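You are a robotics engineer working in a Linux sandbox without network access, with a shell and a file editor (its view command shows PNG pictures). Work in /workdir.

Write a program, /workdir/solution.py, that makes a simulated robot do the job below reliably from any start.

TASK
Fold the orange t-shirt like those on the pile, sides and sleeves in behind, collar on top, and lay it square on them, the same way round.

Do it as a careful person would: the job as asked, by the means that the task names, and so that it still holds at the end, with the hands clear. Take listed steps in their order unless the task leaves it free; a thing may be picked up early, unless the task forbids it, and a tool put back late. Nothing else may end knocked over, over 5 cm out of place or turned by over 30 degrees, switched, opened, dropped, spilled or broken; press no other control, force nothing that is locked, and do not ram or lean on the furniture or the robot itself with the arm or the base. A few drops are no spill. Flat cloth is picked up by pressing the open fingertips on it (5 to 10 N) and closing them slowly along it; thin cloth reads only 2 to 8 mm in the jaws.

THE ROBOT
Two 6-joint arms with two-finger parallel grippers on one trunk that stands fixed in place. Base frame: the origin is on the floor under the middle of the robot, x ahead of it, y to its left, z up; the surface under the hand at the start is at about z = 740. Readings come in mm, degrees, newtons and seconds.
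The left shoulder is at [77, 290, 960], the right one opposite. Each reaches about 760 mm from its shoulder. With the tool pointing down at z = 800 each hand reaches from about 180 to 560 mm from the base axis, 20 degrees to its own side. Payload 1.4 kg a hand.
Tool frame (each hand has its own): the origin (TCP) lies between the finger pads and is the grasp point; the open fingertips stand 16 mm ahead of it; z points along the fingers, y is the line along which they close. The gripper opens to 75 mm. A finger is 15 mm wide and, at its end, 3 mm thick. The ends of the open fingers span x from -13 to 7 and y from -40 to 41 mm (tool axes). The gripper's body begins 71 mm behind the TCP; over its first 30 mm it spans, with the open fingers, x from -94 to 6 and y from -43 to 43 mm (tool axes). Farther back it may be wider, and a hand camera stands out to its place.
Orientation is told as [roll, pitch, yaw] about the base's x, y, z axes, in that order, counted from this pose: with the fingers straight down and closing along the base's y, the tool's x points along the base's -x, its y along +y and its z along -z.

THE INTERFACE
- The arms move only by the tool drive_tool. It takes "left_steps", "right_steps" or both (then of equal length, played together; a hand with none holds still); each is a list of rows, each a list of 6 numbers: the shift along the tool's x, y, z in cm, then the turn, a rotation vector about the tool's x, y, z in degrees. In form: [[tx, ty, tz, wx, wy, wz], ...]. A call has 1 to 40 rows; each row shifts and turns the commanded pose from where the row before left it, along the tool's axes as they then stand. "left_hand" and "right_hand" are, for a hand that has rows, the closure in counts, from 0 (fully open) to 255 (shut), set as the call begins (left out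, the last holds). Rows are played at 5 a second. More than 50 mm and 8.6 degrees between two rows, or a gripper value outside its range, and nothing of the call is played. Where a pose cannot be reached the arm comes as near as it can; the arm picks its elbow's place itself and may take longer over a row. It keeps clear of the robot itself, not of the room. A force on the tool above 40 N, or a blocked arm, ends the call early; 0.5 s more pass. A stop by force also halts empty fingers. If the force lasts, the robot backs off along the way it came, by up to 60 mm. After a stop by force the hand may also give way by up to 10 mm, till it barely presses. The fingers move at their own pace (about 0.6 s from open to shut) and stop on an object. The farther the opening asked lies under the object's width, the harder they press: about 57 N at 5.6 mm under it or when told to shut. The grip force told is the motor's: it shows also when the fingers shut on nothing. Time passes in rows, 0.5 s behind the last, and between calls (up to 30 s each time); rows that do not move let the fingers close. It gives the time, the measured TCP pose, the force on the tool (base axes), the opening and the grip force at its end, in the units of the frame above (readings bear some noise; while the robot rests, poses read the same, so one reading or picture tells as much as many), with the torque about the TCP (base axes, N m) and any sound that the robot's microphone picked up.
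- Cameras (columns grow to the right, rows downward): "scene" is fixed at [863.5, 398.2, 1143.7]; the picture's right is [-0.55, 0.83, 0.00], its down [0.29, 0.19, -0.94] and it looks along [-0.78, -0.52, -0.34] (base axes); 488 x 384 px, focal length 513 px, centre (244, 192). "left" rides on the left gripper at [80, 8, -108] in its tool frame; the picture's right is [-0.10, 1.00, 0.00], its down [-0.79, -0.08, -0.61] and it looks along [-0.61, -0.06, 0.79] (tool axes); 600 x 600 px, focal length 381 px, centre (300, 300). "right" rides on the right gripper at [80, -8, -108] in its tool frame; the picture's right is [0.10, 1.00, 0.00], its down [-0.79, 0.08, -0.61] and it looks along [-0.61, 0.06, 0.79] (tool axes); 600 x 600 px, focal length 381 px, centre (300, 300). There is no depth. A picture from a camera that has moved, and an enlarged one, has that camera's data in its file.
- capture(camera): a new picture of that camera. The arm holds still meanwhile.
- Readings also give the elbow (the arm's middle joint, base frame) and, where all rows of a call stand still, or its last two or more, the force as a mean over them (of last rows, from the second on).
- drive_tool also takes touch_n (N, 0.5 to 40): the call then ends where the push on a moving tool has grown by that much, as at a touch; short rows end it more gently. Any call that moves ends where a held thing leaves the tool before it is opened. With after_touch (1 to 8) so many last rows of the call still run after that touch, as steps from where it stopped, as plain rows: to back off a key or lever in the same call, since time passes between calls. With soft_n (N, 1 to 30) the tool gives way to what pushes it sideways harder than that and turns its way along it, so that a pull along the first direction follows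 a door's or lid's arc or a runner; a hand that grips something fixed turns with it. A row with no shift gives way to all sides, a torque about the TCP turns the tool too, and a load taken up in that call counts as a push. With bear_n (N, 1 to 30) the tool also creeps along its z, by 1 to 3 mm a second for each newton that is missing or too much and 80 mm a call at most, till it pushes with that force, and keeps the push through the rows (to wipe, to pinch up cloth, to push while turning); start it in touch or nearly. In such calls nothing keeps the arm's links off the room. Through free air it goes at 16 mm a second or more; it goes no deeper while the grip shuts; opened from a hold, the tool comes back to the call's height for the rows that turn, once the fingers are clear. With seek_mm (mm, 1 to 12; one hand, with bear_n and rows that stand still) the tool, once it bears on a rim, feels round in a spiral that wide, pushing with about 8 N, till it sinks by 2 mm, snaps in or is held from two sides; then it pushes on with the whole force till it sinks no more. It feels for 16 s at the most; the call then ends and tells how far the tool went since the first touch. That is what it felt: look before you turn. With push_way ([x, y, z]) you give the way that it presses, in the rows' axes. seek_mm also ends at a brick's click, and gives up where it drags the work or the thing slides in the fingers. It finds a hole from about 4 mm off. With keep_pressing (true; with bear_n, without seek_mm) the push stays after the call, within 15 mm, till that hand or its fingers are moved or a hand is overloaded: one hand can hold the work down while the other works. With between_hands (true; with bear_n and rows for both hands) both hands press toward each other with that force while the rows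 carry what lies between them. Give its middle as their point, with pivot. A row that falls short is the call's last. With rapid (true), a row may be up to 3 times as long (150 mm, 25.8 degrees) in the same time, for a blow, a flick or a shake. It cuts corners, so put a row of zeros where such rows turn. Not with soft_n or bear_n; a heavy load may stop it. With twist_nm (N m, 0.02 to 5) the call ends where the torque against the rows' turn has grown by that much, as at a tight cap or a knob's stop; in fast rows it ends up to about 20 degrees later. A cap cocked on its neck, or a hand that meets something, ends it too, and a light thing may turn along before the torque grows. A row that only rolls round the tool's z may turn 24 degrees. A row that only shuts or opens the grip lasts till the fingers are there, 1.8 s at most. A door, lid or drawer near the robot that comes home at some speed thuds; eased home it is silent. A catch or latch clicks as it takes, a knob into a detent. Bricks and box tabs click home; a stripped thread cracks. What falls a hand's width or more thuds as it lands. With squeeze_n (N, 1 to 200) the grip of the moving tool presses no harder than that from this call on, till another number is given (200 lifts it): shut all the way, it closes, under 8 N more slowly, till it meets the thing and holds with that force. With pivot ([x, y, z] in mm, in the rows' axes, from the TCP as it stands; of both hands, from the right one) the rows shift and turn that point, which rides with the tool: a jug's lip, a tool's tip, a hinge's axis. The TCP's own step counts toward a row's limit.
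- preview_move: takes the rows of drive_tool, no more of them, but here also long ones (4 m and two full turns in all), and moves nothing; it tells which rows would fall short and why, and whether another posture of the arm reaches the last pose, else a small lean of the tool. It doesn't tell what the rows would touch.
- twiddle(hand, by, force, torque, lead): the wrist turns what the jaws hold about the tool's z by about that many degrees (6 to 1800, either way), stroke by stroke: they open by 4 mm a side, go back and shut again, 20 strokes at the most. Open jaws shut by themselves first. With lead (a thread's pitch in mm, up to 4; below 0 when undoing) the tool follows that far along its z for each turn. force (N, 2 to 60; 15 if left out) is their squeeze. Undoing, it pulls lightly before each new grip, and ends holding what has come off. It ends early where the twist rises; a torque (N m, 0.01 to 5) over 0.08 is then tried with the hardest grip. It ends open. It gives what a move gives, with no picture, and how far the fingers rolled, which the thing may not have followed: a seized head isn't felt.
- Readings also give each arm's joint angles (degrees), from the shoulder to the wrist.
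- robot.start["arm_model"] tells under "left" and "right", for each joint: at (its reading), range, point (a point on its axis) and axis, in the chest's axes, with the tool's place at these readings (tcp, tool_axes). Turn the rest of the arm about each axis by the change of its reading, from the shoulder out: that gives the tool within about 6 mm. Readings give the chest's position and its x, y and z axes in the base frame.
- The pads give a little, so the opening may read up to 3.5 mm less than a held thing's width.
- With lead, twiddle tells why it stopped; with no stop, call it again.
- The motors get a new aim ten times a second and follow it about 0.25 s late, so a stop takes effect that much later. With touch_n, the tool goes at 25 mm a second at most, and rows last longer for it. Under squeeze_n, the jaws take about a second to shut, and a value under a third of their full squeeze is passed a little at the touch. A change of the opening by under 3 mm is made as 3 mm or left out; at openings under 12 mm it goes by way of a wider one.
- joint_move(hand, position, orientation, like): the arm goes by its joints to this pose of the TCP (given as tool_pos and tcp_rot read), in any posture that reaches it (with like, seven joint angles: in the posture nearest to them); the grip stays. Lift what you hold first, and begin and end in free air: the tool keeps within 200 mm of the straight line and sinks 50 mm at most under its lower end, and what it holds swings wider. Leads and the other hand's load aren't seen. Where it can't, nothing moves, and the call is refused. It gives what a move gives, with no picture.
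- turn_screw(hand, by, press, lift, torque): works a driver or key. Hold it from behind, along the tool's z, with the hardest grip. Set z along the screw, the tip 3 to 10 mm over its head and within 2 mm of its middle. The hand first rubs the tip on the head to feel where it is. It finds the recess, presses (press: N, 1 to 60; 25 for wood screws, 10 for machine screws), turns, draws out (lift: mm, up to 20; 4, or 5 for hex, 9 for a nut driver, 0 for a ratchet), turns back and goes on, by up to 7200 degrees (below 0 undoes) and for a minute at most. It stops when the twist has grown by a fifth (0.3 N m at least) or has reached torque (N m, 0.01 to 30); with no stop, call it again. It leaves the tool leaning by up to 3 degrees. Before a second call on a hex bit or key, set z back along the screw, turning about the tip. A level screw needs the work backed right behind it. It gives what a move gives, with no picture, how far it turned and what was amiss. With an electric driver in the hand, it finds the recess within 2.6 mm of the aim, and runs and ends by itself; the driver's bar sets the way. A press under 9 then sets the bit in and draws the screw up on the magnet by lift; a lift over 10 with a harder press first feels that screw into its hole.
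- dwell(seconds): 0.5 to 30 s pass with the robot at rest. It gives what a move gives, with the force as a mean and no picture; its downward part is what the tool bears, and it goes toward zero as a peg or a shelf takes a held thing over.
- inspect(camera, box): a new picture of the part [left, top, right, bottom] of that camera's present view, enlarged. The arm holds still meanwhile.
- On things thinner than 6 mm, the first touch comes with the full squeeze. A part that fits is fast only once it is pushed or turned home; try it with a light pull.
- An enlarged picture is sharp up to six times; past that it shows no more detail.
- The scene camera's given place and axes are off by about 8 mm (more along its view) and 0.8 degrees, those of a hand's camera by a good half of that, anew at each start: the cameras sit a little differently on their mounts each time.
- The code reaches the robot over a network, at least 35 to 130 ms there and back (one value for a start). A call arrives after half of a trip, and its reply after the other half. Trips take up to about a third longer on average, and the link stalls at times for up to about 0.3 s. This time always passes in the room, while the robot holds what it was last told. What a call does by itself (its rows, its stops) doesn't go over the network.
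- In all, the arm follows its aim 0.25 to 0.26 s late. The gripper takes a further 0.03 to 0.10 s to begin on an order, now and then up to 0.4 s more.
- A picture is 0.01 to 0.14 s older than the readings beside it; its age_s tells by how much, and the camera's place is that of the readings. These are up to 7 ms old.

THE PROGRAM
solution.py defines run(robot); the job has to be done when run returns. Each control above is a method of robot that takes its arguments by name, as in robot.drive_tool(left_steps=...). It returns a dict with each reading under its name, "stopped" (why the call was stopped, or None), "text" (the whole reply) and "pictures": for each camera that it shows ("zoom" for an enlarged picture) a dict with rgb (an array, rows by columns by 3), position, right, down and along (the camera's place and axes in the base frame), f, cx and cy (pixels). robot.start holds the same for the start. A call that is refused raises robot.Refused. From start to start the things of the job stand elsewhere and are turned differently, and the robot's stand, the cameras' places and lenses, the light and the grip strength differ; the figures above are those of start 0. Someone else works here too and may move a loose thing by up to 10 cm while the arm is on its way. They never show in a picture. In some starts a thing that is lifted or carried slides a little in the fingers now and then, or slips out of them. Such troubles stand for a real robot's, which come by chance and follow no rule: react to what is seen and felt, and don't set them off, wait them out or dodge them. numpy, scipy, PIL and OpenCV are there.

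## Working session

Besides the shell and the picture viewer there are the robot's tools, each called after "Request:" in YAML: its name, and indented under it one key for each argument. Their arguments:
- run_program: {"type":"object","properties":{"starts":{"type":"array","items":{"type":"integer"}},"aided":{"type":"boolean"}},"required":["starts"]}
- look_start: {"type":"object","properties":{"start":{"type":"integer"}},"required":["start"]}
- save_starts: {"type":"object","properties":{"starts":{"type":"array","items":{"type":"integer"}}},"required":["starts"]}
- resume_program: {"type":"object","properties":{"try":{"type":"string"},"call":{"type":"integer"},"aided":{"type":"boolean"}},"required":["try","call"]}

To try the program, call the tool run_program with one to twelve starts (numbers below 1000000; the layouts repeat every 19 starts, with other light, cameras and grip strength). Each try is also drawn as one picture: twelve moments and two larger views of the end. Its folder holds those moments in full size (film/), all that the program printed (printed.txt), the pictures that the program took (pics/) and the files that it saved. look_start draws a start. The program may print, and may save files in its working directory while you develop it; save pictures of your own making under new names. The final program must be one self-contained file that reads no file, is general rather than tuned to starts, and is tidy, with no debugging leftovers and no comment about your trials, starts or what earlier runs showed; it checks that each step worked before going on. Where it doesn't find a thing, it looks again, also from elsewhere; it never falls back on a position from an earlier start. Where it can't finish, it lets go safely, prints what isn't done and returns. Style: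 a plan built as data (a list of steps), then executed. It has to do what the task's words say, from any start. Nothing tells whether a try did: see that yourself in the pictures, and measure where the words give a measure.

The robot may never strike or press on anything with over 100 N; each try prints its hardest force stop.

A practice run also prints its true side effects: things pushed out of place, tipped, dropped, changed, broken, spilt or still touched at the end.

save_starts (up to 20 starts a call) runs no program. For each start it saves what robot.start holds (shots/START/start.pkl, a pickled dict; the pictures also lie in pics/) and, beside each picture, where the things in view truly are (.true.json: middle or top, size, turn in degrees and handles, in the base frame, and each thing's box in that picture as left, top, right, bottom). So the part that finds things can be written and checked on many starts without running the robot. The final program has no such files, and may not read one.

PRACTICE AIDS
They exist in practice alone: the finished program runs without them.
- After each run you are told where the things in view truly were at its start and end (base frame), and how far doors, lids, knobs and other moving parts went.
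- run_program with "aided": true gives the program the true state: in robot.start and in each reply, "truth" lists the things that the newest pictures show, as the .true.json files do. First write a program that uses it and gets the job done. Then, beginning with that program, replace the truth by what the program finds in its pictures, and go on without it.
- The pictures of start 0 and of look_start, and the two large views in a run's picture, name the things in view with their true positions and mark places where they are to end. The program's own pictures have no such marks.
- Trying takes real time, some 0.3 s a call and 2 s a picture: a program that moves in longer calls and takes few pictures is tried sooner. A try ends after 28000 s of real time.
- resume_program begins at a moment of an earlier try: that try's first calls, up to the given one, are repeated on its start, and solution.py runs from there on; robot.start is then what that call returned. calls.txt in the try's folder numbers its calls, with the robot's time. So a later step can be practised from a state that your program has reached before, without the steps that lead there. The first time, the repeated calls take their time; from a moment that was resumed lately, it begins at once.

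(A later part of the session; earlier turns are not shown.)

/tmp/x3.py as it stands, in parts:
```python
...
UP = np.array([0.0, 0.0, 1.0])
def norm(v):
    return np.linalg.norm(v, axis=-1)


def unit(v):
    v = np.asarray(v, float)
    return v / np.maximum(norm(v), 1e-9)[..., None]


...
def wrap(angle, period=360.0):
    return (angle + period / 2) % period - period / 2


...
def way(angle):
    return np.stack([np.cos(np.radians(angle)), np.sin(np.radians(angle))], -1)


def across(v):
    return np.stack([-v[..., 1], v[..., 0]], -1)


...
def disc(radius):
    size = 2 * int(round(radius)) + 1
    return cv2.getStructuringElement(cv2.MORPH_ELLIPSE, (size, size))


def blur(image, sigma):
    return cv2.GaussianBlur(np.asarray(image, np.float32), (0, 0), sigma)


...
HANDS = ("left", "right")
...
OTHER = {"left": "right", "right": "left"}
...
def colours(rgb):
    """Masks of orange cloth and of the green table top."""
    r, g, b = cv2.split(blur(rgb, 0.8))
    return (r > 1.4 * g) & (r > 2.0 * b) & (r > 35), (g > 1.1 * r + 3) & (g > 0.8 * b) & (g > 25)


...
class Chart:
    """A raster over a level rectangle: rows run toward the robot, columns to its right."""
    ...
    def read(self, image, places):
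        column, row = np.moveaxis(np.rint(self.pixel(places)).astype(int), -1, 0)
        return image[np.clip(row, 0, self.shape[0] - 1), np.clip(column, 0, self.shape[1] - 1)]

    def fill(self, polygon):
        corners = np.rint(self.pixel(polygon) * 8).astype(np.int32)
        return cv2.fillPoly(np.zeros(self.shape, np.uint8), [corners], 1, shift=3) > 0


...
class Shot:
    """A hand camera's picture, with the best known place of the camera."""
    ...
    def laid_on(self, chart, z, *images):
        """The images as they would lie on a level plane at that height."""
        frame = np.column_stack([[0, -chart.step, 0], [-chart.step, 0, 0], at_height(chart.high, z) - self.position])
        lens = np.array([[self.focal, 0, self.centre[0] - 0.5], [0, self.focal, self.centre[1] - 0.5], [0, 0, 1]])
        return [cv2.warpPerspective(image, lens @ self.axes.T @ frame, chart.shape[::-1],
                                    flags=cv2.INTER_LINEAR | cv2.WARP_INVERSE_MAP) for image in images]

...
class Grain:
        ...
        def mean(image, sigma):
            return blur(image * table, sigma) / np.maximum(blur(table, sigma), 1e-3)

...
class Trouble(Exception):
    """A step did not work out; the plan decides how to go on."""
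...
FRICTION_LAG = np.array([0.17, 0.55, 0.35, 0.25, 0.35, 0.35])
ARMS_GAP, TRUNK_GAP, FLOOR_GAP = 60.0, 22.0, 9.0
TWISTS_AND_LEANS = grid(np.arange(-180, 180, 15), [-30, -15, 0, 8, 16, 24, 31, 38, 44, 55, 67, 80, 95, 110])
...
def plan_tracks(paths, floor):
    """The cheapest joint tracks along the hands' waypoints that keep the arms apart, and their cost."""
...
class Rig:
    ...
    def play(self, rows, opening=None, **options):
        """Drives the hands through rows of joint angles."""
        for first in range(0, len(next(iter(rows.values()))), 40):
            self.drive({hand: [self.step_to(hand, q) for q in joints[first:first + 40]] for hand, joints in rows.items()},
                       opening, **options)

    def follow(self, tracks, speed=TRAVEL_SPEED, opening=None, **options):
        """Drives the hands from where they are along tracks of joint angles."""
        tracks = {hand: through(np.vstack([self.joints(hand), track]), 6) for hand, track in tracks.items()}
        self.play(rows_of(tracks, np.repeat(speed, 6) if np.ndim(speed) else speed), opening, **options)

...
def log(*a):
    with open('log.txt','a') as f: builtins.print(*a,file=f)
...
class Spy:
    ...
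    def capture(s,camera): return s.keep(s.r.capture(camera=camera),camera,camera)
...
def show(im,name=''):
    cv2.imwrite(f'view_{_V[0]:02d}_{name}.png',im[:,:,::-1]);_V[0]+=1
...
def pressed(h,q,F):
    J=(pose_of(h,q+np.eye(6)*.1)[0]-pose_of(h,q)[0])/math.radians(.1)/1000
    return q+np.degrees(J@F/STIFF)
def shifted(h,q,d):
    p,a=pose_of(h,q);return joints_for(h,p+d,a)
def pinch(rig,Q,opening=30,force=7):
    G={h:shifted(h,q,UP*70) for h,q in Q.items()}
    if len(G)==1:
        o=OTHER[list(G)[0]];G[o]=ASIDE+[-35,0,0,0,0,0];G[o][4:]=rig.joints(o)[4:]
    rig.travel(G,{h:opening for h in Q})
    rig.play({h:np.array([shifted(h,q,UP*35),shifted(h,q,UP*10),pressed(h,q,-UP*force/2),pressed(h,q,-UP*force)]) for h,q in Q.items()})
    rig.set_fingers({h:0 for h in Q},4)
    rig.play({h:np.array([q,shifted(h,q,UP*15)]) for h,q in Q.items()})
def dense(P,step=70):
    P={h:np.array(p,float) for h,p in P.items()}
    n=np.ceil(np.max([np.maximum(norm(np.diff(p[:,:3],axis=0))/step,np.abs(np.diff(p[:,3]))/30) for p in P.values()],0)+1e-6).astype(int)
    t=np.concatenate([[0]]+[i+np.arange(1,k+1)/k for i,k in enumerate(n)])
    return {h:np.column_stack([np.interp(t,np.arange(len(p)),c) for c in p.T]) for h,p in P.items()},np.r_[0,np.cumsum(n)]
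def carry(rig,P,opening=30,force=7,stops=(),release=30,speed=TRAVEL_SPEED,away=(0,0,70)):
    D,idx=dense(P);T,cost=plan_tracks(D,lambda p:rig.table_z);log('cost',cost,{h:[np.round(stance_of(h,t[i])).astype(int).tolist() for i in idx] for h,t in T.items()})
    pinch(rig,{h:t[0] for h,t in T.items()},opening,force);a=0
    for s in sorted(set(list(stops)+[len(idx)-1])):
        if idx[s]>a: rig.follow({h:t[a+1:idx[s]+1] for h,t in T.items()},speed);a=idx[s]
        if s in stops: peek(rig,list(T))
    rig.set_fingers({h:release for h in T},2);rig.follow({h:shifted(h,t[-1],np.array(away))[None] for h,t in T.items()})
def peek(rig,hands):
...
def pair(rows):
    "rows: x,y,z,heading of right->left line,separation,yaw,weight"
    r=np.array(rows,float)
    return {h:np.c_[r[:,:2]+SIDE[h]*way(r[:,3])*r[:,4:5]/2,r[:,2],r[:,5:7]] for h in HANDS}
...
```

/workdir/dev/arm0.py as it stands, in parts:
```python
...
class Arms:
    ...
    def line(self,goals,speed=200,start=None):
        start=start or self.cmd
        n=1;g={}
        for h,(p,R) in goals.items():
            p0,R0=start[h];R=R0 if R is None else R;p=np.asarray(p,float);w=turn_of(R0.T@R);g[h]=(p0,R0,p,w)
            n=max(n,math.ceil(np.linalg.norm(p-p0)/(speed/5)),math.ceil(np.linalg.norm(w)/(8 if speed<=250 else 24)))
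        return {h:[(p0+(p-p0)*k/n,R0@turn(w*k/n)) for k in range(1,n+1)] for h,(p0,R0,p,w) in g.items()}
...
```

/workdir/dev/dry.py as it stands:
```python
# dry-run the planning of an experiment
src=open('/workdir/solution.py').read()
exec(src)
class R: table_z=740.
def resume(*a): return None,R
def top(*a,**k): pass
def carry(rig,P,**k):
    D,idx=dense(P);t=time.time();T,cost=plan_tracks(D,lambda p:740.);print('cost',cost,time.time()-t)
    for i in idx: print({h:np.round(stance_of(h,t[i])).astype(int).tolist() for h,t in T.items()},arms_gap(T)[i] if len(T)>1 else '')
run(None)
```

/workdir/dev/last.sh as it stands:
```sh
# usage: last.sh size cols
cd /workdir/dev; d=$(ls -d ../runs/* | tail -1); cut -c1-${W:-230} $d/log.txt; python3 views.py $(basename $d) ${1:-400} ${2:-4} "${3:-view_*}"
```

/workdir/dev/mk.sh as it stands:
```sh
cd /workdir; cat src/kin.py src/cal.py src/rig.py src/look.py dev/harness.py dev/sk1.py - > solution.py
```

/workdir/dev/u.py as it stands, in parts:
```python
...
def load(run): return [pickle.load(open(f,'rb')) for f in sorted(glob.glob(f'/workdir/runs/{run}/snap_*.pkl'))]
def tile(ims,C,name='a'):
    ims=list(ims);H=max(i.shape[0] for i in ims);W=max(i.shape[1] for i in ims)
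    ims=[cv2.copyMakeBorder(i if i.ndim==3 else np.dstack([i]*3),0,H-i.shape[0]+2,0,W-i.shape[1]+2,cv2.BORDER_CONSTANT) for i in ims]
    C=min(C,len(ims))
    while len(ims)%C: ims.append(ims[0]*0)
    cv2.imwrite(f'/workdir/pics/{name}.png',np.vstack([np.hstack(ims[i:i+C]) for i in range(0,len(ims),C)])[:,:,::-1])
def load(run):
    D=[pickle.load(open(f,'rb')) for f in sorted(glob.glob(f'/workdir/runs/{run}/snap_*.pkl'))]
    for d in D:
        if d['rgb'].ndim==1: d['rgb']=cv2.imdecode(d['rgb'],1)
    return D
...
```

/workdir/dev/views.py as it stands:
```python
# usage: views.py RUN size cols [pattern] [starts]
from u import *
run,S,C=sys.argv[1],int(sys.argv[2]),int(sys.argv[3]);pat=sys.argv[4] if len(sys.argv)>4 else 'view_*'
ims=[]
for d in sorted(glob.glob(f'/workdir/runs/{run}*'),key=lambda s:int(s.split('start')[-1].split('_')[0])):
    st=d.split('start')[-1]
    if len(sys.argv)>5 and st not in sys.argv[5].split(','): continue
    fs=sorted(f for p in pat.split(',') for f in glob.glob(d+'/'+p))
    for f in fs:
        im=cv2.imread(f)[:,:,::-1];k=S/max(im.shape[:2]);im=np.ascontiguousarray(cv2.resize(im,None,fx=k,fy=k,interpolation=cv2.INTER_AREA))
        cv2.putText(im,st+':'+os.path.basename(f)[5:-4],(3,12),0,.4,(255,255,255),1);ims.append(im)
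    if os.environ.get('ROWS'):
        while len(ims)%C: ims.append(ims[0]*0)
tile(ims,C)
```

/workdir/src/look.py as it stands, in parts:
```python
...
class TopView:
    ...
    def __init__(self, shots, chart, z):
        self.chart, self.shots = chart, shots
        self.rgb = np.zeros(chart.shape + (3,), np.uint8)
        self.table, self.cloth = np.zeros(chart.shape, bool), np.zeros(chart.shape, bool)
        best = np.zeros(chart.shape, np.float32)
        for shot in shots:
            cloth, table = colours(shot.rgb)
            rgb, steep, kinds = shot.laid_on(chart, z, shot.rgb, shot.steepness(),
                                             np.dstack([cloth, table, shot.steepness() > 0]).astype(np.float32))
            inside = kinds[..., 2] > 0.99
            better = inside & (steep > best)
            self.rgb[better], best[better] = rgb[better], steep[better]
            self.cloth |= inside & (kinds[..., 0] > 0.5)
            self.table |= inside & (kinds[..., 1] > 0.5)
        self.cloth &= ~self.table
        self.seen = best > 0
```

```bash
cd /workdir && sed -i 's/60.0, 22.0, 9.0/60.0, 42.0, 9.0/' src/rig.py && python3 - <<'E'
s=open('dev/sk1.py').read()
s=s.replace("""def pinch(rig,Q,opening=30,force=7):
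    G={h:shifted(h,q,UP*70) for h,q in Q.items()}
""","""def pinch(rig,G,Q,opening=30,force=7):
""").replace("""    rig.play({h:np.array([shifted(h,q,UP*35),shifted(h,q,UP*10),pressed(""","""    rig.follow({h:shifted(h,q,UP*25)[None] for h,q in Q.items()})
    rig.play({h:np.array([shifted(h,q,UP*8),pressed(""")
s=s.replace("D,idx=dense(P);T,cost=plan_tracks(D,lambda p:rig.table_z);","D,idx=dense(P);T,cost=plan_tracks(hov(D),lambda p:rig.table_z);G,E=({h:t[k] for h,t in T.items()} for k in(0,-1));T={h:t[1:-1] for h,t in T.items()};")
s=s.replace("pinch(rig,{h:t[0]","pinch(rig,G,{h:t[0]").replace("rig.follow({h:shifted(h,t[-1],np.array(away))[None] for h,t in T.items()})","rig.follow({h:q[None] for h,q in E.items()})")
s+="def hov(D): return {h:np.vstack([d[0]+[0,0,60,0,-.8*d[0,4]],d,d[-1]+[0,0,60,0,-.5*d[-1,4]]]) for h,d in D.items()}\n"
open('dev/sk1.py','w').write(s)
E
sed -n '/^def run/,$p' /tmp/x3.py | sh dev/mk.sh; cd dev; python3 dry.py
```

```text
cost 42.58328542926642 0.1887824535369873
{'left': [318, 150, 740, 45, 44], 'right': [470, 150, 740, 90, 38]} 49.03769519110338
{'left': [307, 158, 850, 55, 31], 'right': [481, 142, 850, 100, 55]} 61.12175750078944
{'left': [342, 145, 1010, 10, 31], 'right': [498, 55, 1010, 85, 55]} 72.46244342713422
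{'left': [524, -61, 1030, -30, 55], 'right': [556, -239, 1030, 45, 44]} 93.61980755913441
{'left': [573, -215, 1025, -45, 80], 'right': [557, -395, 1025, 30, 44]} 128.5913293143276
{'left': [563, -225, 995, -45, 80], 'right': [557, -405, 995, 30, 38]} 128.47287353046335
{'left': [465, -255, 885, -75, 67], 'right': [465, -435, 885, 60, 24]} 122.64007912561718
{'left': [357, -263, 798, -90, 55], 'right': [357, -443, 798, 75, 16]} 101.00977612764763
```

Request:
resume_program:
  try: "014_start19"
  call: 88
  aided: true

```text
start 19: the program crashed; ended at 147 s after 1 calls; force stops 0; side effects: none; picture: runs/017_start19/film.png
truly, at the start (base frame, mm): orange t-shirt middle [498.0, 46.0, 766.0], its own corners (two of the hem, then the upper outer ends) [[516.0, 40.0, 741.0], [480.0, 96.0, 741.0], [457.0, 132.0, 745.0], [565.0, -26.0, 741.0]], the middle of its top edge [494.0, 161.0, 741.0], 24% lying open; folded orange t-shirt middle [463.0, -353.0, 771.0], turned -89.0 degrees; folded orange t-shirt middle [461.0, -350.0, 750.0], turned -91.0 degrees
truly, at the end (base frame, mm): orange t-shirt middle [397.0, 166.0, 748.0], its own corners (two of the hem, then the upper outer ends) [[333.0, -52.0, 742.0], [433.0, -57.0, 742.0], [401.0, 282.0, 752.0], [407.0, 258.0, 741.0]], the middle of its top edge [404.0, 360.0, 742.0], 56% lying open
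Traceback (most recent call last):
  File "solution.py", line 822, in run
    carry(rig,P,opening=44,stops=[2,4,6,7],release=20)
    ~~~~~^^^^^^^^^^^^^^^^^^^^^^^^^^^^^^^^^^^^^^^^^^^^^
  File "solution.py", line 802, in carry
    D,idx=dense(P);T,cost=plan_tracks(hov(D),lambda p:rig.table_z);G,E=({h:t[k] for h,t in T.items()} for k in(0,-1));T={h:t[1:-1] for h,t in T.items()};log('cost',cost,{h:[np.round(stance_of(h,t[i])).astype(int).tolist() for i in idx] for h,t in T.items()})
                          ~~~~~~~~~~~^^^^^^^^^^^^^^^^^^^^^^^^^^^^^
  File "solution.py", line 531, in plan_tracks
    raise Trouble("the arms would be in each other's way")
<run_path>.Trouble: the arms would be in each other's way
```

```bash
cd /workdir/dev && W=400 sh last.sh 320 5
```

```text
cut: ../runs/017_start19/log.txt: No such file or directory
Traceback (most recent call last):
  File "/workdir/dev/views.py", line 14, in <module>
    tile(ims,C)
    ~~~~^^^^^^^
  File "/workdir/dev/u.py", line 6, in tile
    ims=list(ims);H=max(i.shape[0] for i in ims);W=max(i.shape[1] for i in ims)
                    ~~~^^^^^^^^^^^^^^^^^^^^^^^^^
ValueError: max() iterable argument is empty
```

```bash
cd /workdir && sh dev/mk.sh <<'E'
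def run(robot):
    robot,rig=resume(robot,'014_start19','x2')
    P=pair([(394,150,740,180,164,90,1),(400,150,850,172,180,85,.1),(420,100,1010,150,188,70,.02),(540,-150,1030,100,188,10,0),(565,-305,1025,85,188,0,0),(560,-315,995,88,188,0,0),(465,-345,885,90,188,0,.02),(357,-353,798,90,188,0,.1)])
    carry(rig,P,opening=44,stops=[2,4,6,7],release=20)
    top(rig,[463,-353],'x3',160,200,60)
E
cd dev; sed -i 's/plan_tracks(D,lambda p:740.);/plan_tracks(hov(D),lambda p:740.);T={h:t[1:-1] for h,t in T.items()};/' dry.py; python3 dry.py
```

```text
cost 11.184402290971663 0.1989765167236328
{'left': [312, 150, 740, 90, -15], 'right': [476, 150, 740, 90, 44]} 59.25799038333544
{'left': [311, 163, 850, 70, 0], 'right': [489, 137, 850, 85, 44]} 59.94346034339647
{'left': [339, 147, 1010, 25, 31], 'right': [501, 53, 1010, 70, 44]} 63.00274372084745
{'left': [524, -57, 1030, -20, 55], 'right': [556, -243, 1030, 10, 38]} 86.75177483172789
{'left': [573, -211, 1025, -45, 80], 'right': [557, -399, 1025, 0, 38]} 125.70004485032288
{'left': [563, -221, 995, -45, 80], 'right': [557, -409, 995, 0, 38]} 127.85036930069617
{'left': [465, -251, 885, -45, 67], 'right': [465, -439, 885, 0, 16]} 120.13891103597061
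{'left': [357, -259, 798, -45, 44], 'right': [357, -447, 798, 0, 0]} 91.9548005637617
```

Request:
resume_program:
  try: "014_start19"
  call: 88
  aided: true

```text
start 19: the program ran to its end; ended at 178 s after 27 calls; force stops 0; side effects: none; picture: runs/018_start19/film.png
truly, at the start (base frame, mm): orange t-shirt middle [498.0, 46.0, 766.0], its own corners (two of the hem, then the upper outer ends) [[516.0, 40.0, 741.0], [480.0, 96.0, 741.0], [457.0, 132.0, 745.0], [565.0, -26.0, 741.0]], the middle of its top edge [494.0, 161.0, 741.0], 24% lying open; folded orange t-shirt middle [463.0, -353.0, 771.0], turned -89.0 degrees; folded orange t-shirt middle [461.0, -350.0, 750.0], turned -91.0 degrees
truly, at the end (base frame, mm): orange t-shirt middle [394.0, -345.0, 786.0], its own corners (two of the hem, then the upper outer ends) [[504.0, -282.0, 791.0], [441.0, -467.0, 773.0], [470.0, -408.0, 782.0], [432.0, -306.0, 789.0]], the middle of its top edge [482.0, -277.0, 798.0], 32% lying open; folded orange t-shirt middle [463.0, -353.0, 771.0], turned -89.0 degrees
```

```bash
cd /workdir/dev && W=400 sh last.sh 320 5
```

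```text
cost 11.184402290971663 {'left': [[312, 150, 740, 90, -15], [311, 163, 850, 70, 0], [339, 147, 1010, 25, 31], [524, -57, 1030, -20, 55], [573, -211, 1025, -45, 80], [563, -221, 995, -45, 80], [465, -251, 885, -45, 67], [357, -259, 798, -45, 44]], 'right': [[476, 150, 740, 90, 44], [489, 137, 850, 85, 44], [501, 53, 1010, 70, 44], [556, -243, 1030, 10, 38], [557, -399, 1025, 0, 38], [557, -409, 995
90 real 7 sim 153.8  | l24 [312 146 802  90 -16] off [ 3 -5  6] F [ 1.4 -0.4  0.7] w 44.1 | r24 [468 149 804  90  44] off [-9 -2  7] F [-1.6 -1.8  0.4] w 43.8
91 real 9 sim 154.6  | l1 [310 146 765  90 -16] off [ 2 -5  4] F [-1.1  1.   1. ] w 44.1 | r1 [470 151 772  90  45] off [-4  2 15] F [0.5 0.5 0.7] w 43.8
92 real 15 sim 155.8  | l3 [311 144 744  90 -16] off [ 10 -11  15] F [-1.4  2.9  8.9] w 43.8 | r3 [469 153 745  90  45] off [ 8 17 43] F [-2.  -3.9  7.6] w 43.8
93 real 44 sim 158.6  | l4 [320 142 744  90 -17] off [ 19 -14  16] F [0.3 0.7 6.7] w 3.9 | r4 [464 158 746  91  46] off [ 4 22 43] F [-1.9 -1.5  6.9] w 3.6
94 real 56 sim 159.6  | l2 [318 142 759  90 -17] off [ 6 -6  1] F [ 2.4 -0.4 -0.9] w 3.6 | r2 [458 154 753  91  45] off [-18   2  -8] F [ 0.6  1.4 -1.4] w 3.6
95 real 86 sim 162.7  | l13 [ 354  133 1015   27   32] off [ 14 -12   1] F [ 1.6 -1.5 -1.3] w 3.6 | r13 [ 477   66 1006   73   45] off [-23  15 -10] F [-1.2  3.5  0.7] w 3.6
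99 real 118 sim 166.7  | l15 [ 558 -227 1025  -48   80] off [-13 -12   8] F [ 0.5 -5.1  0.3] w 3.6 | r15 [ 553 -373 1021    3   37] off [-5 26 -1] F [-2.1  4.  -1.3] w 3.6
103 real 139 sim 168.5  | l5 [ 455 -268  891  -47   68] off [ -9 -16   2] F [ 1.7 -5.8 -1. ] w 3.6 | r5 [ 457 -413  882    1   15] off [-3 26  3] F [-0.4  3.4  1. ] w 3.6
107 real 164 sim 170.3  | l4 [ 349 -283  823  -46   48] off [ -7 -22  29] F [-2.3  1.3  0.2] w 3.6 | r4 [ 351 -424  800    0    0] off [-2 22  6] F [1.6 2.9 1.6] w 3.6
111 real 188 sim 171.9  | l2 [ 350 -271  816  -45   46] off [ -6 -11  23] F [-0.9  1.2  0.1] w 19.5 | r2 [ 347 -439  798    0   -1] off [-6  8  5] F [0.  0.9 0.7] w 20.4
112 real 197 sim 172.8  | l2 [ 352 -264  854  -45   43] off [ -5  -3 -11] F [-0.2  2.2 -0.9] w 19.5 | r2 [ 350 -444  856    0    7] off [-4  2 -3] F [ 1.7 -0.7  0.1] w 20.4
## x3
113 real 210 sim 177.5  | l20 [ 268 -123 1282   50  -36] off [4 1 3] F [ 0.   0.2 -2.2] w 74.7 | r20 [ 314 -421 1163 -151  -35] off [-3 -4 -3] F [ 0.2  0.4 -0.5] w 75.0
x3 {'name': 'orange t-shirt', 'centre': [394.0, -345.0, 786.0], 'corners': [[308.0, -442.0, 751.0], [492.0, -452.0, 782.0], [499.0, -260.0, 793.0], [295.0, -260.0, 790.0]], 'top_z': 817.0, 'own_corners': [[504.0, -282.0, 791.0], [441.0, -467.0, 773.0], [470.0, -408.0, 782.0], [432.0, -306.0, 789.0]], 'lies_open': 0.32, 'neck': [482.0, -277.0, 798.0]}
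SAVED x3 call 115
```

View /workdir/pics/a.png

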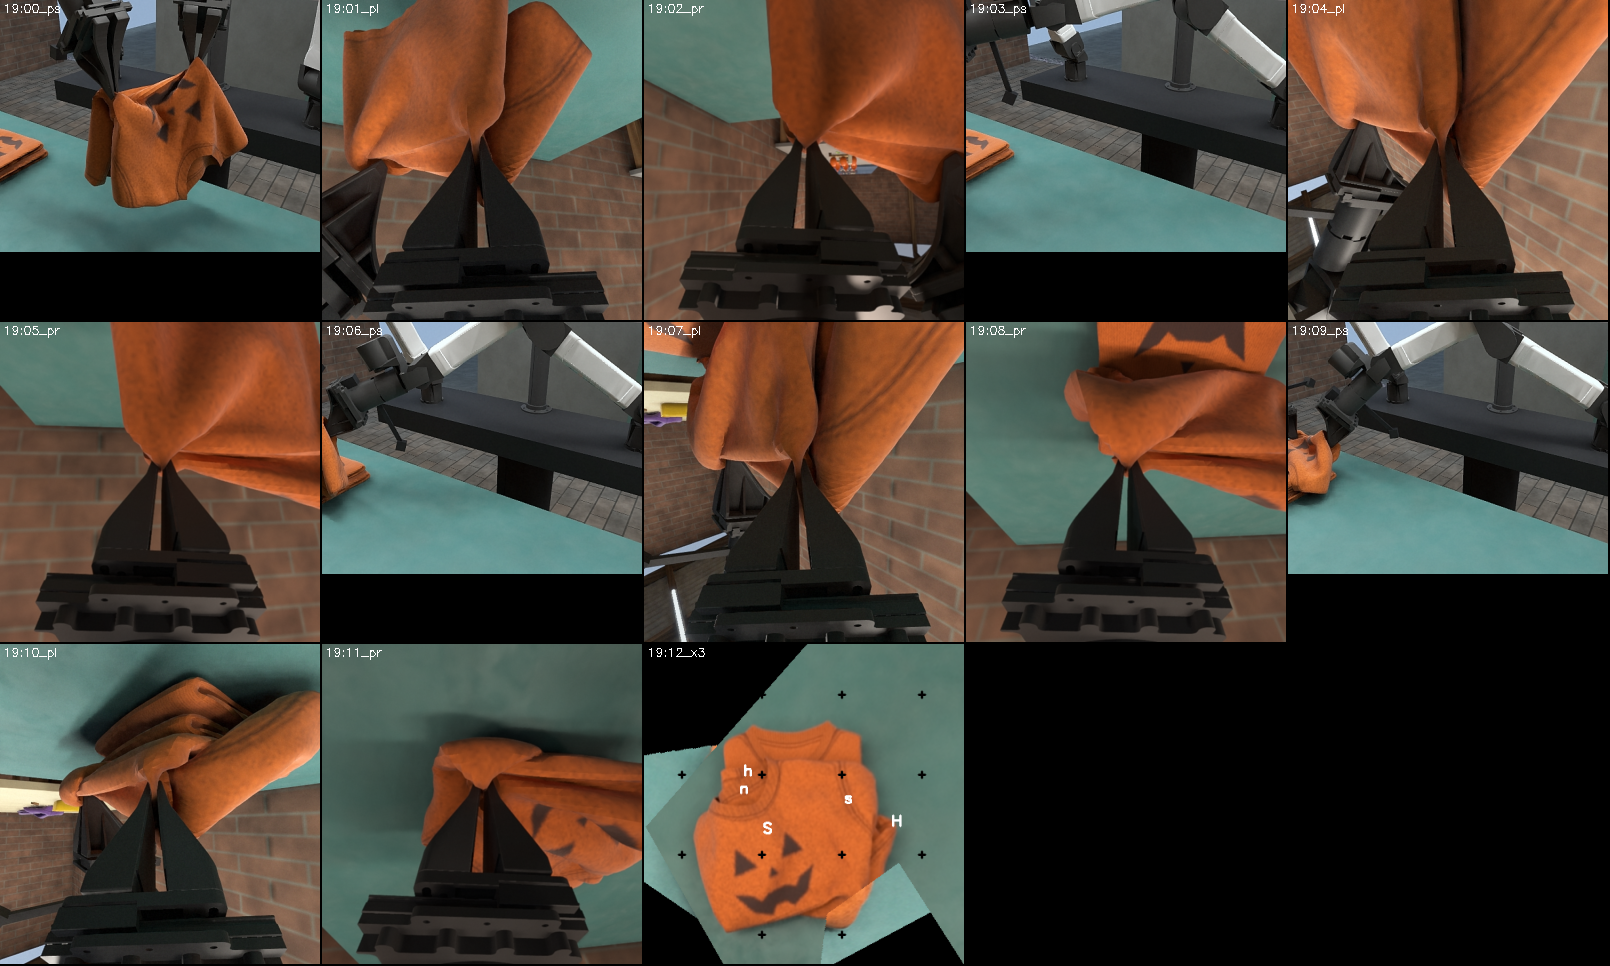

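```bash
cd /workdir
cd dev && MODS="kin cal rig look" python3 - <<'E'
from u import *
im=cv2.imread('../runs/011_start19/view_00_flat.png')[:,:,::-1]
def frame(im,o,d,A,B,k):
    a,b=np.meshgrid(np.arange(*A,1/k),np.arange(*B,1/k),indexing='ij');p=o+a[...,None]*d+b[...,None]*np.array([d[1],-d[0]])
    return cv2.remap(im,p[...,0].astype('f'),p[...,1].astype('f'),cv2.INTER_CUBIC)
d=unit([421.5,44]);f=frame(im,np.array([118.5,323]),d,(-10,240),(-120,120),2.5)
im2=cv2.imread('../runs/018_start19/view_12_x3.png')[:,:,::-1]
st=pickle.load(open('../runs/010_start19/state_half.pkl','rb'));x=st['shots'][-1];s=Shot.__new__(Shot);s.__dict__=x;s.rgb=cv2.imdecode(s.rgb,1)
g,=s.laid_on(Chart(np.array([463-125,-353-120.]),np.array([463+125,-353+120.]),.4),782,s.rgb)
for q in(f,g):
    for i in range(25,625,50): q[i,::6]=255
    for i in range(0,600,50): q[::6,i]=255
tile([f,g],2)
E
```

```text
(no output)
```

View /workdir/pics/a.png

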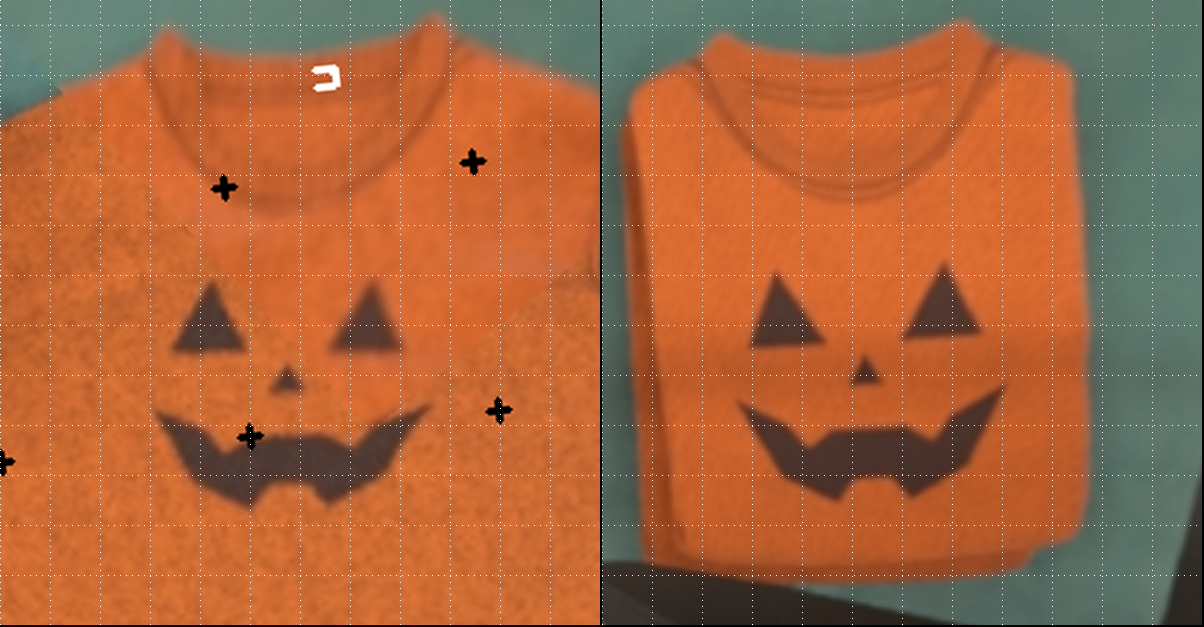

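```bash
cd /workdir && cat > src/shirt.py <<'E'
# ---------------------------------------------------------------- the shirt as seen from above
# Places on a shirt are (down, side): mm from the collar's tips toward the hem, and to the left of its middle.

def mirrored(half):
    half = np.array(half, float)
    return np.vstack([half, half[::-1] * [1, -1]])


OUTLINE = mirrored([[11, 0], [9, 38], [0, 54], [15, 66], [48, 134], [114, 248], [187, 200], [174, 161], [424, 157]])
EYE = np.array([[101.0, 33.0], [131.0, 46.5], [131.0, 18.0]])
PRINT = [EYE, EYE * [1, -1], mirrored([[135, 0], [147, 6.5]]),
         mirrored([[164, 14], [171, 25], [160, 35], [153, 55], [183, 38], [192, 16], [183, 9]])]
PRINT_MIDDLE = np.array([150.0, 0.0])


class Frame:
    """A shirt's own axes on the table; the heading points toward its collar."""

    def __init__(self, place, angle, own=(0.0, 0.0)):
        self.angle, self.up, self.left = float(angle), way(angle), across(way(angle))
        self.axes = np.array([-self.up, self.left])
        self.origin = np.asarray(place, float)[:2] - np.asarray(own) @ self.axes

    def place(self, own):
        return self.origin + np.asarray(own, float) @ self.axes

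    def own(self, places):
        return (np.asarray(places)[..., :2] - self.origin) @ self.axes.T


def find_print(ink, chart):
    """The frame in which the chest print matches the dark pixels best, and how well (0 to 1)."""
    def stencil(angle, step):
        patch = Chart((-75 - step / 2,) * 2, (72, 72), step)
        frame = Frame((0, 0), angle, PRINT_MIDDLE)
        return blur(sum(patch.fill(frame.place(shape)) for shape in PRINT), 2.0 / step)

    def best_of(image, high, step, angles):
        found = []
        for angle in angles:
            mark = stencil(angle, step)
            score = 2 * cv2.matchTemplate(image, mark, cv2.TM_CCORR) / (
                cv2.matchTemplate(image ** 2, np.ones_like(mark), cv2.TM_CCORR) + (mark ** 2).sum())
            found.append((score.max(), angle, high - 72 - step * np.array(np.unravel_index(score.argmax(), score.shape))))
        return max(found, key=lambda one: one[0])

    image, high = np.pad(blur(ink, 2.0 / chart.step), 100), chart.high + 100 * chart.step
    _, angle, place = best_of(image[::3, ::3], high, 3 * chart.step, range(0, 360, 8))
    row, column = np.maximum((high - place - 82) / chart.step, 0).astype(int)
    size = int(168 / chart.step)
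    score, angle, place = best_of(image[row:row + size, column:column + size], high - chart.step * np.array([row, column]),
                                  chart.step, angle + np.arange(-7, 7.1, 0.5))
    return Frame(place, wrap(angle), PRINT_MIDDLE), float(score)


class Cloth:
    """One patch of orange cloth in a top view."""

    def __init__(self, view, mask):
        self.view, self.chart = view, view.chart
        rim = max(cv2.findContours(mask.astype(np.uint8), cv2.RETR_EXTERNAL, cv2.CHAIN_APPROX_NONE)[0], key=len)
        self.mask = cv2.fillPoly(np.zeros(mask.shape, np.uint8), [rim], 1) > 0
        self.rim = self.chart.place(rim[:, 0])
        self.area = self.mask.sum() * self.chart.step ** 2
        self.middle = self.chart.place(np.argwhere(self.mask).mean(0)[::-1])
        self.frame, self.print_score = find_print(self.mask & view.ink, self.chart)

    def span(self, frame, axis, at):
        """Where the cloth begins and ends along one own axis, on a line at that value of the other."""
        own = np.moveaxis(np.meshgrid(np.arange(-330.0, 520.0), at + np.arange(-8, 9, 4)), 0, -1)
        inside = self.chart.read(self.mask, frame.place(own[..., ::-1] if axis else own))
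        if not inside.any(1).all():
            raise Trouble("the shirt does not lie as expected")
        return np.median([line[on, 0][[0, -1]] for line, on in zip(own, inside)], 0)


def patches_of(view):
    """The patches of cloth in a view, largest first."""
    solid = cv2.morphologyEx(view.cloth.astype(np.uint8), cv2.MORPH_CLOSE, disc(14 / view.chart.step)) > 0
    mask = cv2.morphologyEx((view.cloth | solid & ~view.table).astype(np.uint8), cv2.MORPH_OPEN, disc(2))
    count, labels, stats, _ = cv2.connectedComponentsWithStats(mask)
    areas = stats[:, cv2.CC_STAT_AREA] * view.chart.step ** 2
    return [Cloth(view, labels == k) for k in sorted(range(1, count), key=lambda k: -areas[k])[:4] if areas[k] > 8000]


E
python3 - <<'E'
s=open('src/look.py').read()
s=s.replace("        self.seen = best > 0\n","        self.seen = best > 0\n        self.ink = self.seen & ~np.logical_or(*colours(self.rgb))\n")
open('src/look.py','w').write(s)
E
sed -i 's#src/look.py#src/look.py src/shirt.py#' dev/mk.sh
cat >> dev/sk1.py <<'E'
def see(rig,c,name,r=280,R=380,z=6):
    c=patches_of(top(rig,c,name,r,R,z))[0];f=c.frame
    log('cloth',c.area,f.origin,f.angle,round(c.print_score,2),'len',*[c.span(f,0,b) for b in(-55,0,55)],'wid',*[c.span(f,1,a) for a in range(50,int(c.span(f,0,0)[1])-15,70)]);return c
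def flow(A,B,rows):
    "A,B: hand->(x,y) at pick and at release; rows: (share, offset xy, height, stretch, yaw, weight)"
    P={}
    for h in HANDS:
        P[h]=[]
        for k,off,z,s,yaw,w in rows:
            a,b=(A[g]+(B[g]-A[g])*k for g in(h,OTHER[h]))
            P[h].append([*((a+b)/2+off+unit(a-b)*(norm(A['left']-A['right'])+s)/2),740+z,yaw,w])
    return P
def tuck_points(c,side,lat=90):
    f=c.frame;end=c.span(f,0,0)[1];e=c.span(f,1,end-35)
    b=e[int(side>0)]-side*(157-lat)
    return {'left':f.place([c.span(f,0,side*lat)[0]+22,side*lat]),'right':f.place([c.span(f,0,b)[1]-24,b])}
def scene(rig,h): show(rig.robot.capture(camera='scene')['pictures']['scene']['rgb'],'p')
E
sh dev/mk.sh <<'E'
peek=scene
def run(robot):
    robot,rig=resume(robot,'011_start19','flat')
    c=see(rig,[500,140],'flat',300)
    A=tuck_points(c,1);g=Frame((465,165),62,(212,0));B={'left':g.place([48,90]),'right':g.place([400,90])};v=-g.left;y0=c.frame.angle
    carry(rig,flow(A,B,[(0,0*v,0,0,y0,3),(0,30*v,100,35,y0,.3),(.5,150*v,330,50,70,0),(1,320*v,355,50,62,0),(1,320*v,320,50,62,0),(1,170*v,165,50,62,0),(1,85*v,85,50,62,.1),(1,0*v,12,50,62,2)]),opening=44,release=20,stops=[3])
    c=see(rig,[500,140],'x1')
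    A=tuck_points(c,-1);v=c.frame.left;y0=c.frame.angle
    carry(rig,flow(A,A,[(0,0*v,0,0,y0,3),(0,40*v,100,30,y0,.3),(0,150*v,195,50,y0,.1),(0,145*v,175,50,y0,.1),(0,70*v,95,50,y0,.3),(0,-6*v,14,50,y0,2)]),opening=44,release=20,stops=[2])
    c=see(rig,[470,160],'x2',240)
E
```

```text
(no output)
```

Request:
resume_program:
  try: "011_start19"
  call: 42
  aided: true

```text
start 19: the program ran to its end; ended at 152 s after 30 calls; force stops 0; side effects: none; picture: runs/019_start19/film.png
truly, at the start (base frame, mm): orange t-shirt middle [498.0, 46.0, 766.0], its own corners (two of the hem, then the upper outer ends) [[516.0, 40.0, 741.0], [480.0, 96.0, 741.0], [457.0, 132.0, 745.0], [565.0, -26.0, 741.0]], the middle of its top edge [494.0, 161.0, 741.0], 24% lying open; folded orange t-shirt middle [463.0, -353.0, 771.0], turned -89.0 degrees; folded orange t-shirt middle [461.0, -350.0, 750.0], turned -91.0 degrees
truly, at the end (base frame, mm): orange t-shirt middle [483.0, 168.0, 748.0], its own corners (two of the hem, then the upper outer ends) [[315.0, 4.0, 742.0], [416.0, -39.0, 746.0], [546.0, 273.0, 743.0], [548.0, 238.0, 741.0]], the middle of its top edge [569.0, 337.0, 742.0], 55% lying open
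```

```bash
cd /workdir/dev && W=420 sh last.sh 400 5 | grep -v "^[0-9].* w [2-7][0-9]\.\|^x\|^flat"
```

```text
## flat
SAVED flat call 46
cloth 139353.0 [530.7 363.2] 84.0 0.83 len [  2. 430.] [ 13. 426.] [ 11. 422.] wid [-166.  142.] [-202.  237.] [-165.  157.] [-163.  151.] [-162.  147.] [-162.  151.]
cost 8.154621500120356 {'left': [[436, 322, 740, 84, 0], [464, 325, 840, 69, 8], [589, 292, 1070, 10, 44], [755, 221, 1095, 2, 80], [755, 221, 1060, 2, 80], [623, 292, 905, 17, 38], [548, 332, 825, 47, 24], [473, 372, 752, 62, 8]], 'right': [[407, -23, 740, 84, 0], [432, -54, 840, 69, 8], [477, -87, 1070, 55, 38], [569, -128, 1095, 47, 55], [569, -128, 1060, 47, 55], [437, -58, 905, 47, 24], [362, -18, 825, 62, 8], [
50 real 43 sim 111.4  | l4 [433 319 737  84  -1] off [10 -4 13] F [0.3 0.2 5.3] w 3.3 | r4 [397 -21 741  84   0] off [ 0  9 20] F [-0.   0.3  6.5] w 3.0
51 real 50 sim 112.5  | l2 [431 319 751  84  -1] off [-5 -4 -8] F [-0.4 -0.9 -1.5] w 3.3 | r2 [398 -20 752  84   0] off [-9  2 -8] F [2.2 1.9 0.1] w 3.0
52 real 82 sim 116.9  | l19 [ 745  200 1096   -1   79] off [-12 -18   4] F [-6.4 -1.8 -1.5] w 3.3 | r19 [ 564 -114 1095   49   56] off [-6 15  3] F [-1.8  2.7 -3.6] w 3.0
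54 real 123 sim 120.9  | l17 [468 362 753  61   5] off [-1 -8  6] F [-0.6 -1.8  1.8] w 3.3 | r17 [288  34 761  62   3] off [ 3 13 13] F [1.9 1.3 0.3] w 3.0
## x1
SAVED x1 call 59
cloth 110826.0 [554.4 369.9] 65.0 0.83 len [ 15. 434.] [ 19. 428.] [  4. 429.] wid [-138.   90.] [-229.   95.] [-200.   99.] [-146.  101.] [-142.  111.] [-136.  117.]
cost 2.7646213267582094 {'left': [[614, 285, 740, 65, 31], [585, 315, 840, 65, 24], [490, 370, 935, 65, 16], [494, 368, 915, 65, 16], [562, 336, 835, 65, 16], [631, 304, 754, 65, 38]], 'right': [[444, -33, 740, 65, 8], [400, -29, 840, 65, 8], [296, 8, 935, 65, 8], [300, 6, 915, 65, 8], [368, -25, 835, 65, 8], [437, -58, 754, 65, 8]]}
63 real 235 sim 141.3  | l4 [612 282 738  65  30] off [14 -4 29] F [ 0.2 -0.3  6.7] w 2.7 | r4 [432 -31 740  65   8] off [ 0 10 22] F [-0.7 -0.6  4.7] w 2.7
64 real 241 sim 142.3  | l2 [609 283 749  65  30] off [ -7  -2 -13] F [-3.1  0.5 -0.5] w 2.7 | r2 [431 -32 749  65   7] off [-13   0 -11] F [ 0.   0.2 -0.6] w 2.7
65 real 254 sim 144.1  | l6 [479 362 930  65  13] off [-8 -7 -7] F [ 1.7 -0.6  0.3] w 2.7 | r6 [296  22 938  65  11] off [ 1 13 -2] F [ 0.9 -0.2 -1.2] w 2.7
67 real 271 sim 146.1  | l7 [623 292 751  65  35] off [ -9 -11   1] F [-5.7 -0.7  1.1] w 2.7 | r7 [437 -44 760  65  11] off [-2 12  9] F [0.  0.5 0.5] w 2.7
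68 real 279 sim 147.3  | l2 [627 295 750  65  36] off [-5 -8 -1] F [ 0.3 -0.5  0.1] w 19.8 | r2 [431 -49 759  65   9] off [-7  8  7] F [-1.6 -0.8  0.3] w 19.8
69 real 283 sim 148.2  | l2 [625 301 805  65  43] off [ -7  -2 -14] F [-1.5  0.5 -1.5] w 19.8 | r2 [429 -52 812  65   8] off [-10   5  -7] F [-0.9 -0.6 -1.3] w 19.8
## x2
SAVED x2 call 72
cloth 81572.0 [579.4 358.9] 65.0 0.86 len [ 10. 431.] [ 19. 430.] [ 12. 427.] wid [-88. 107.] [-92. 107.] [-86. 108.] [-84. 113.] [-78. 116.] [-74. 121.]
```

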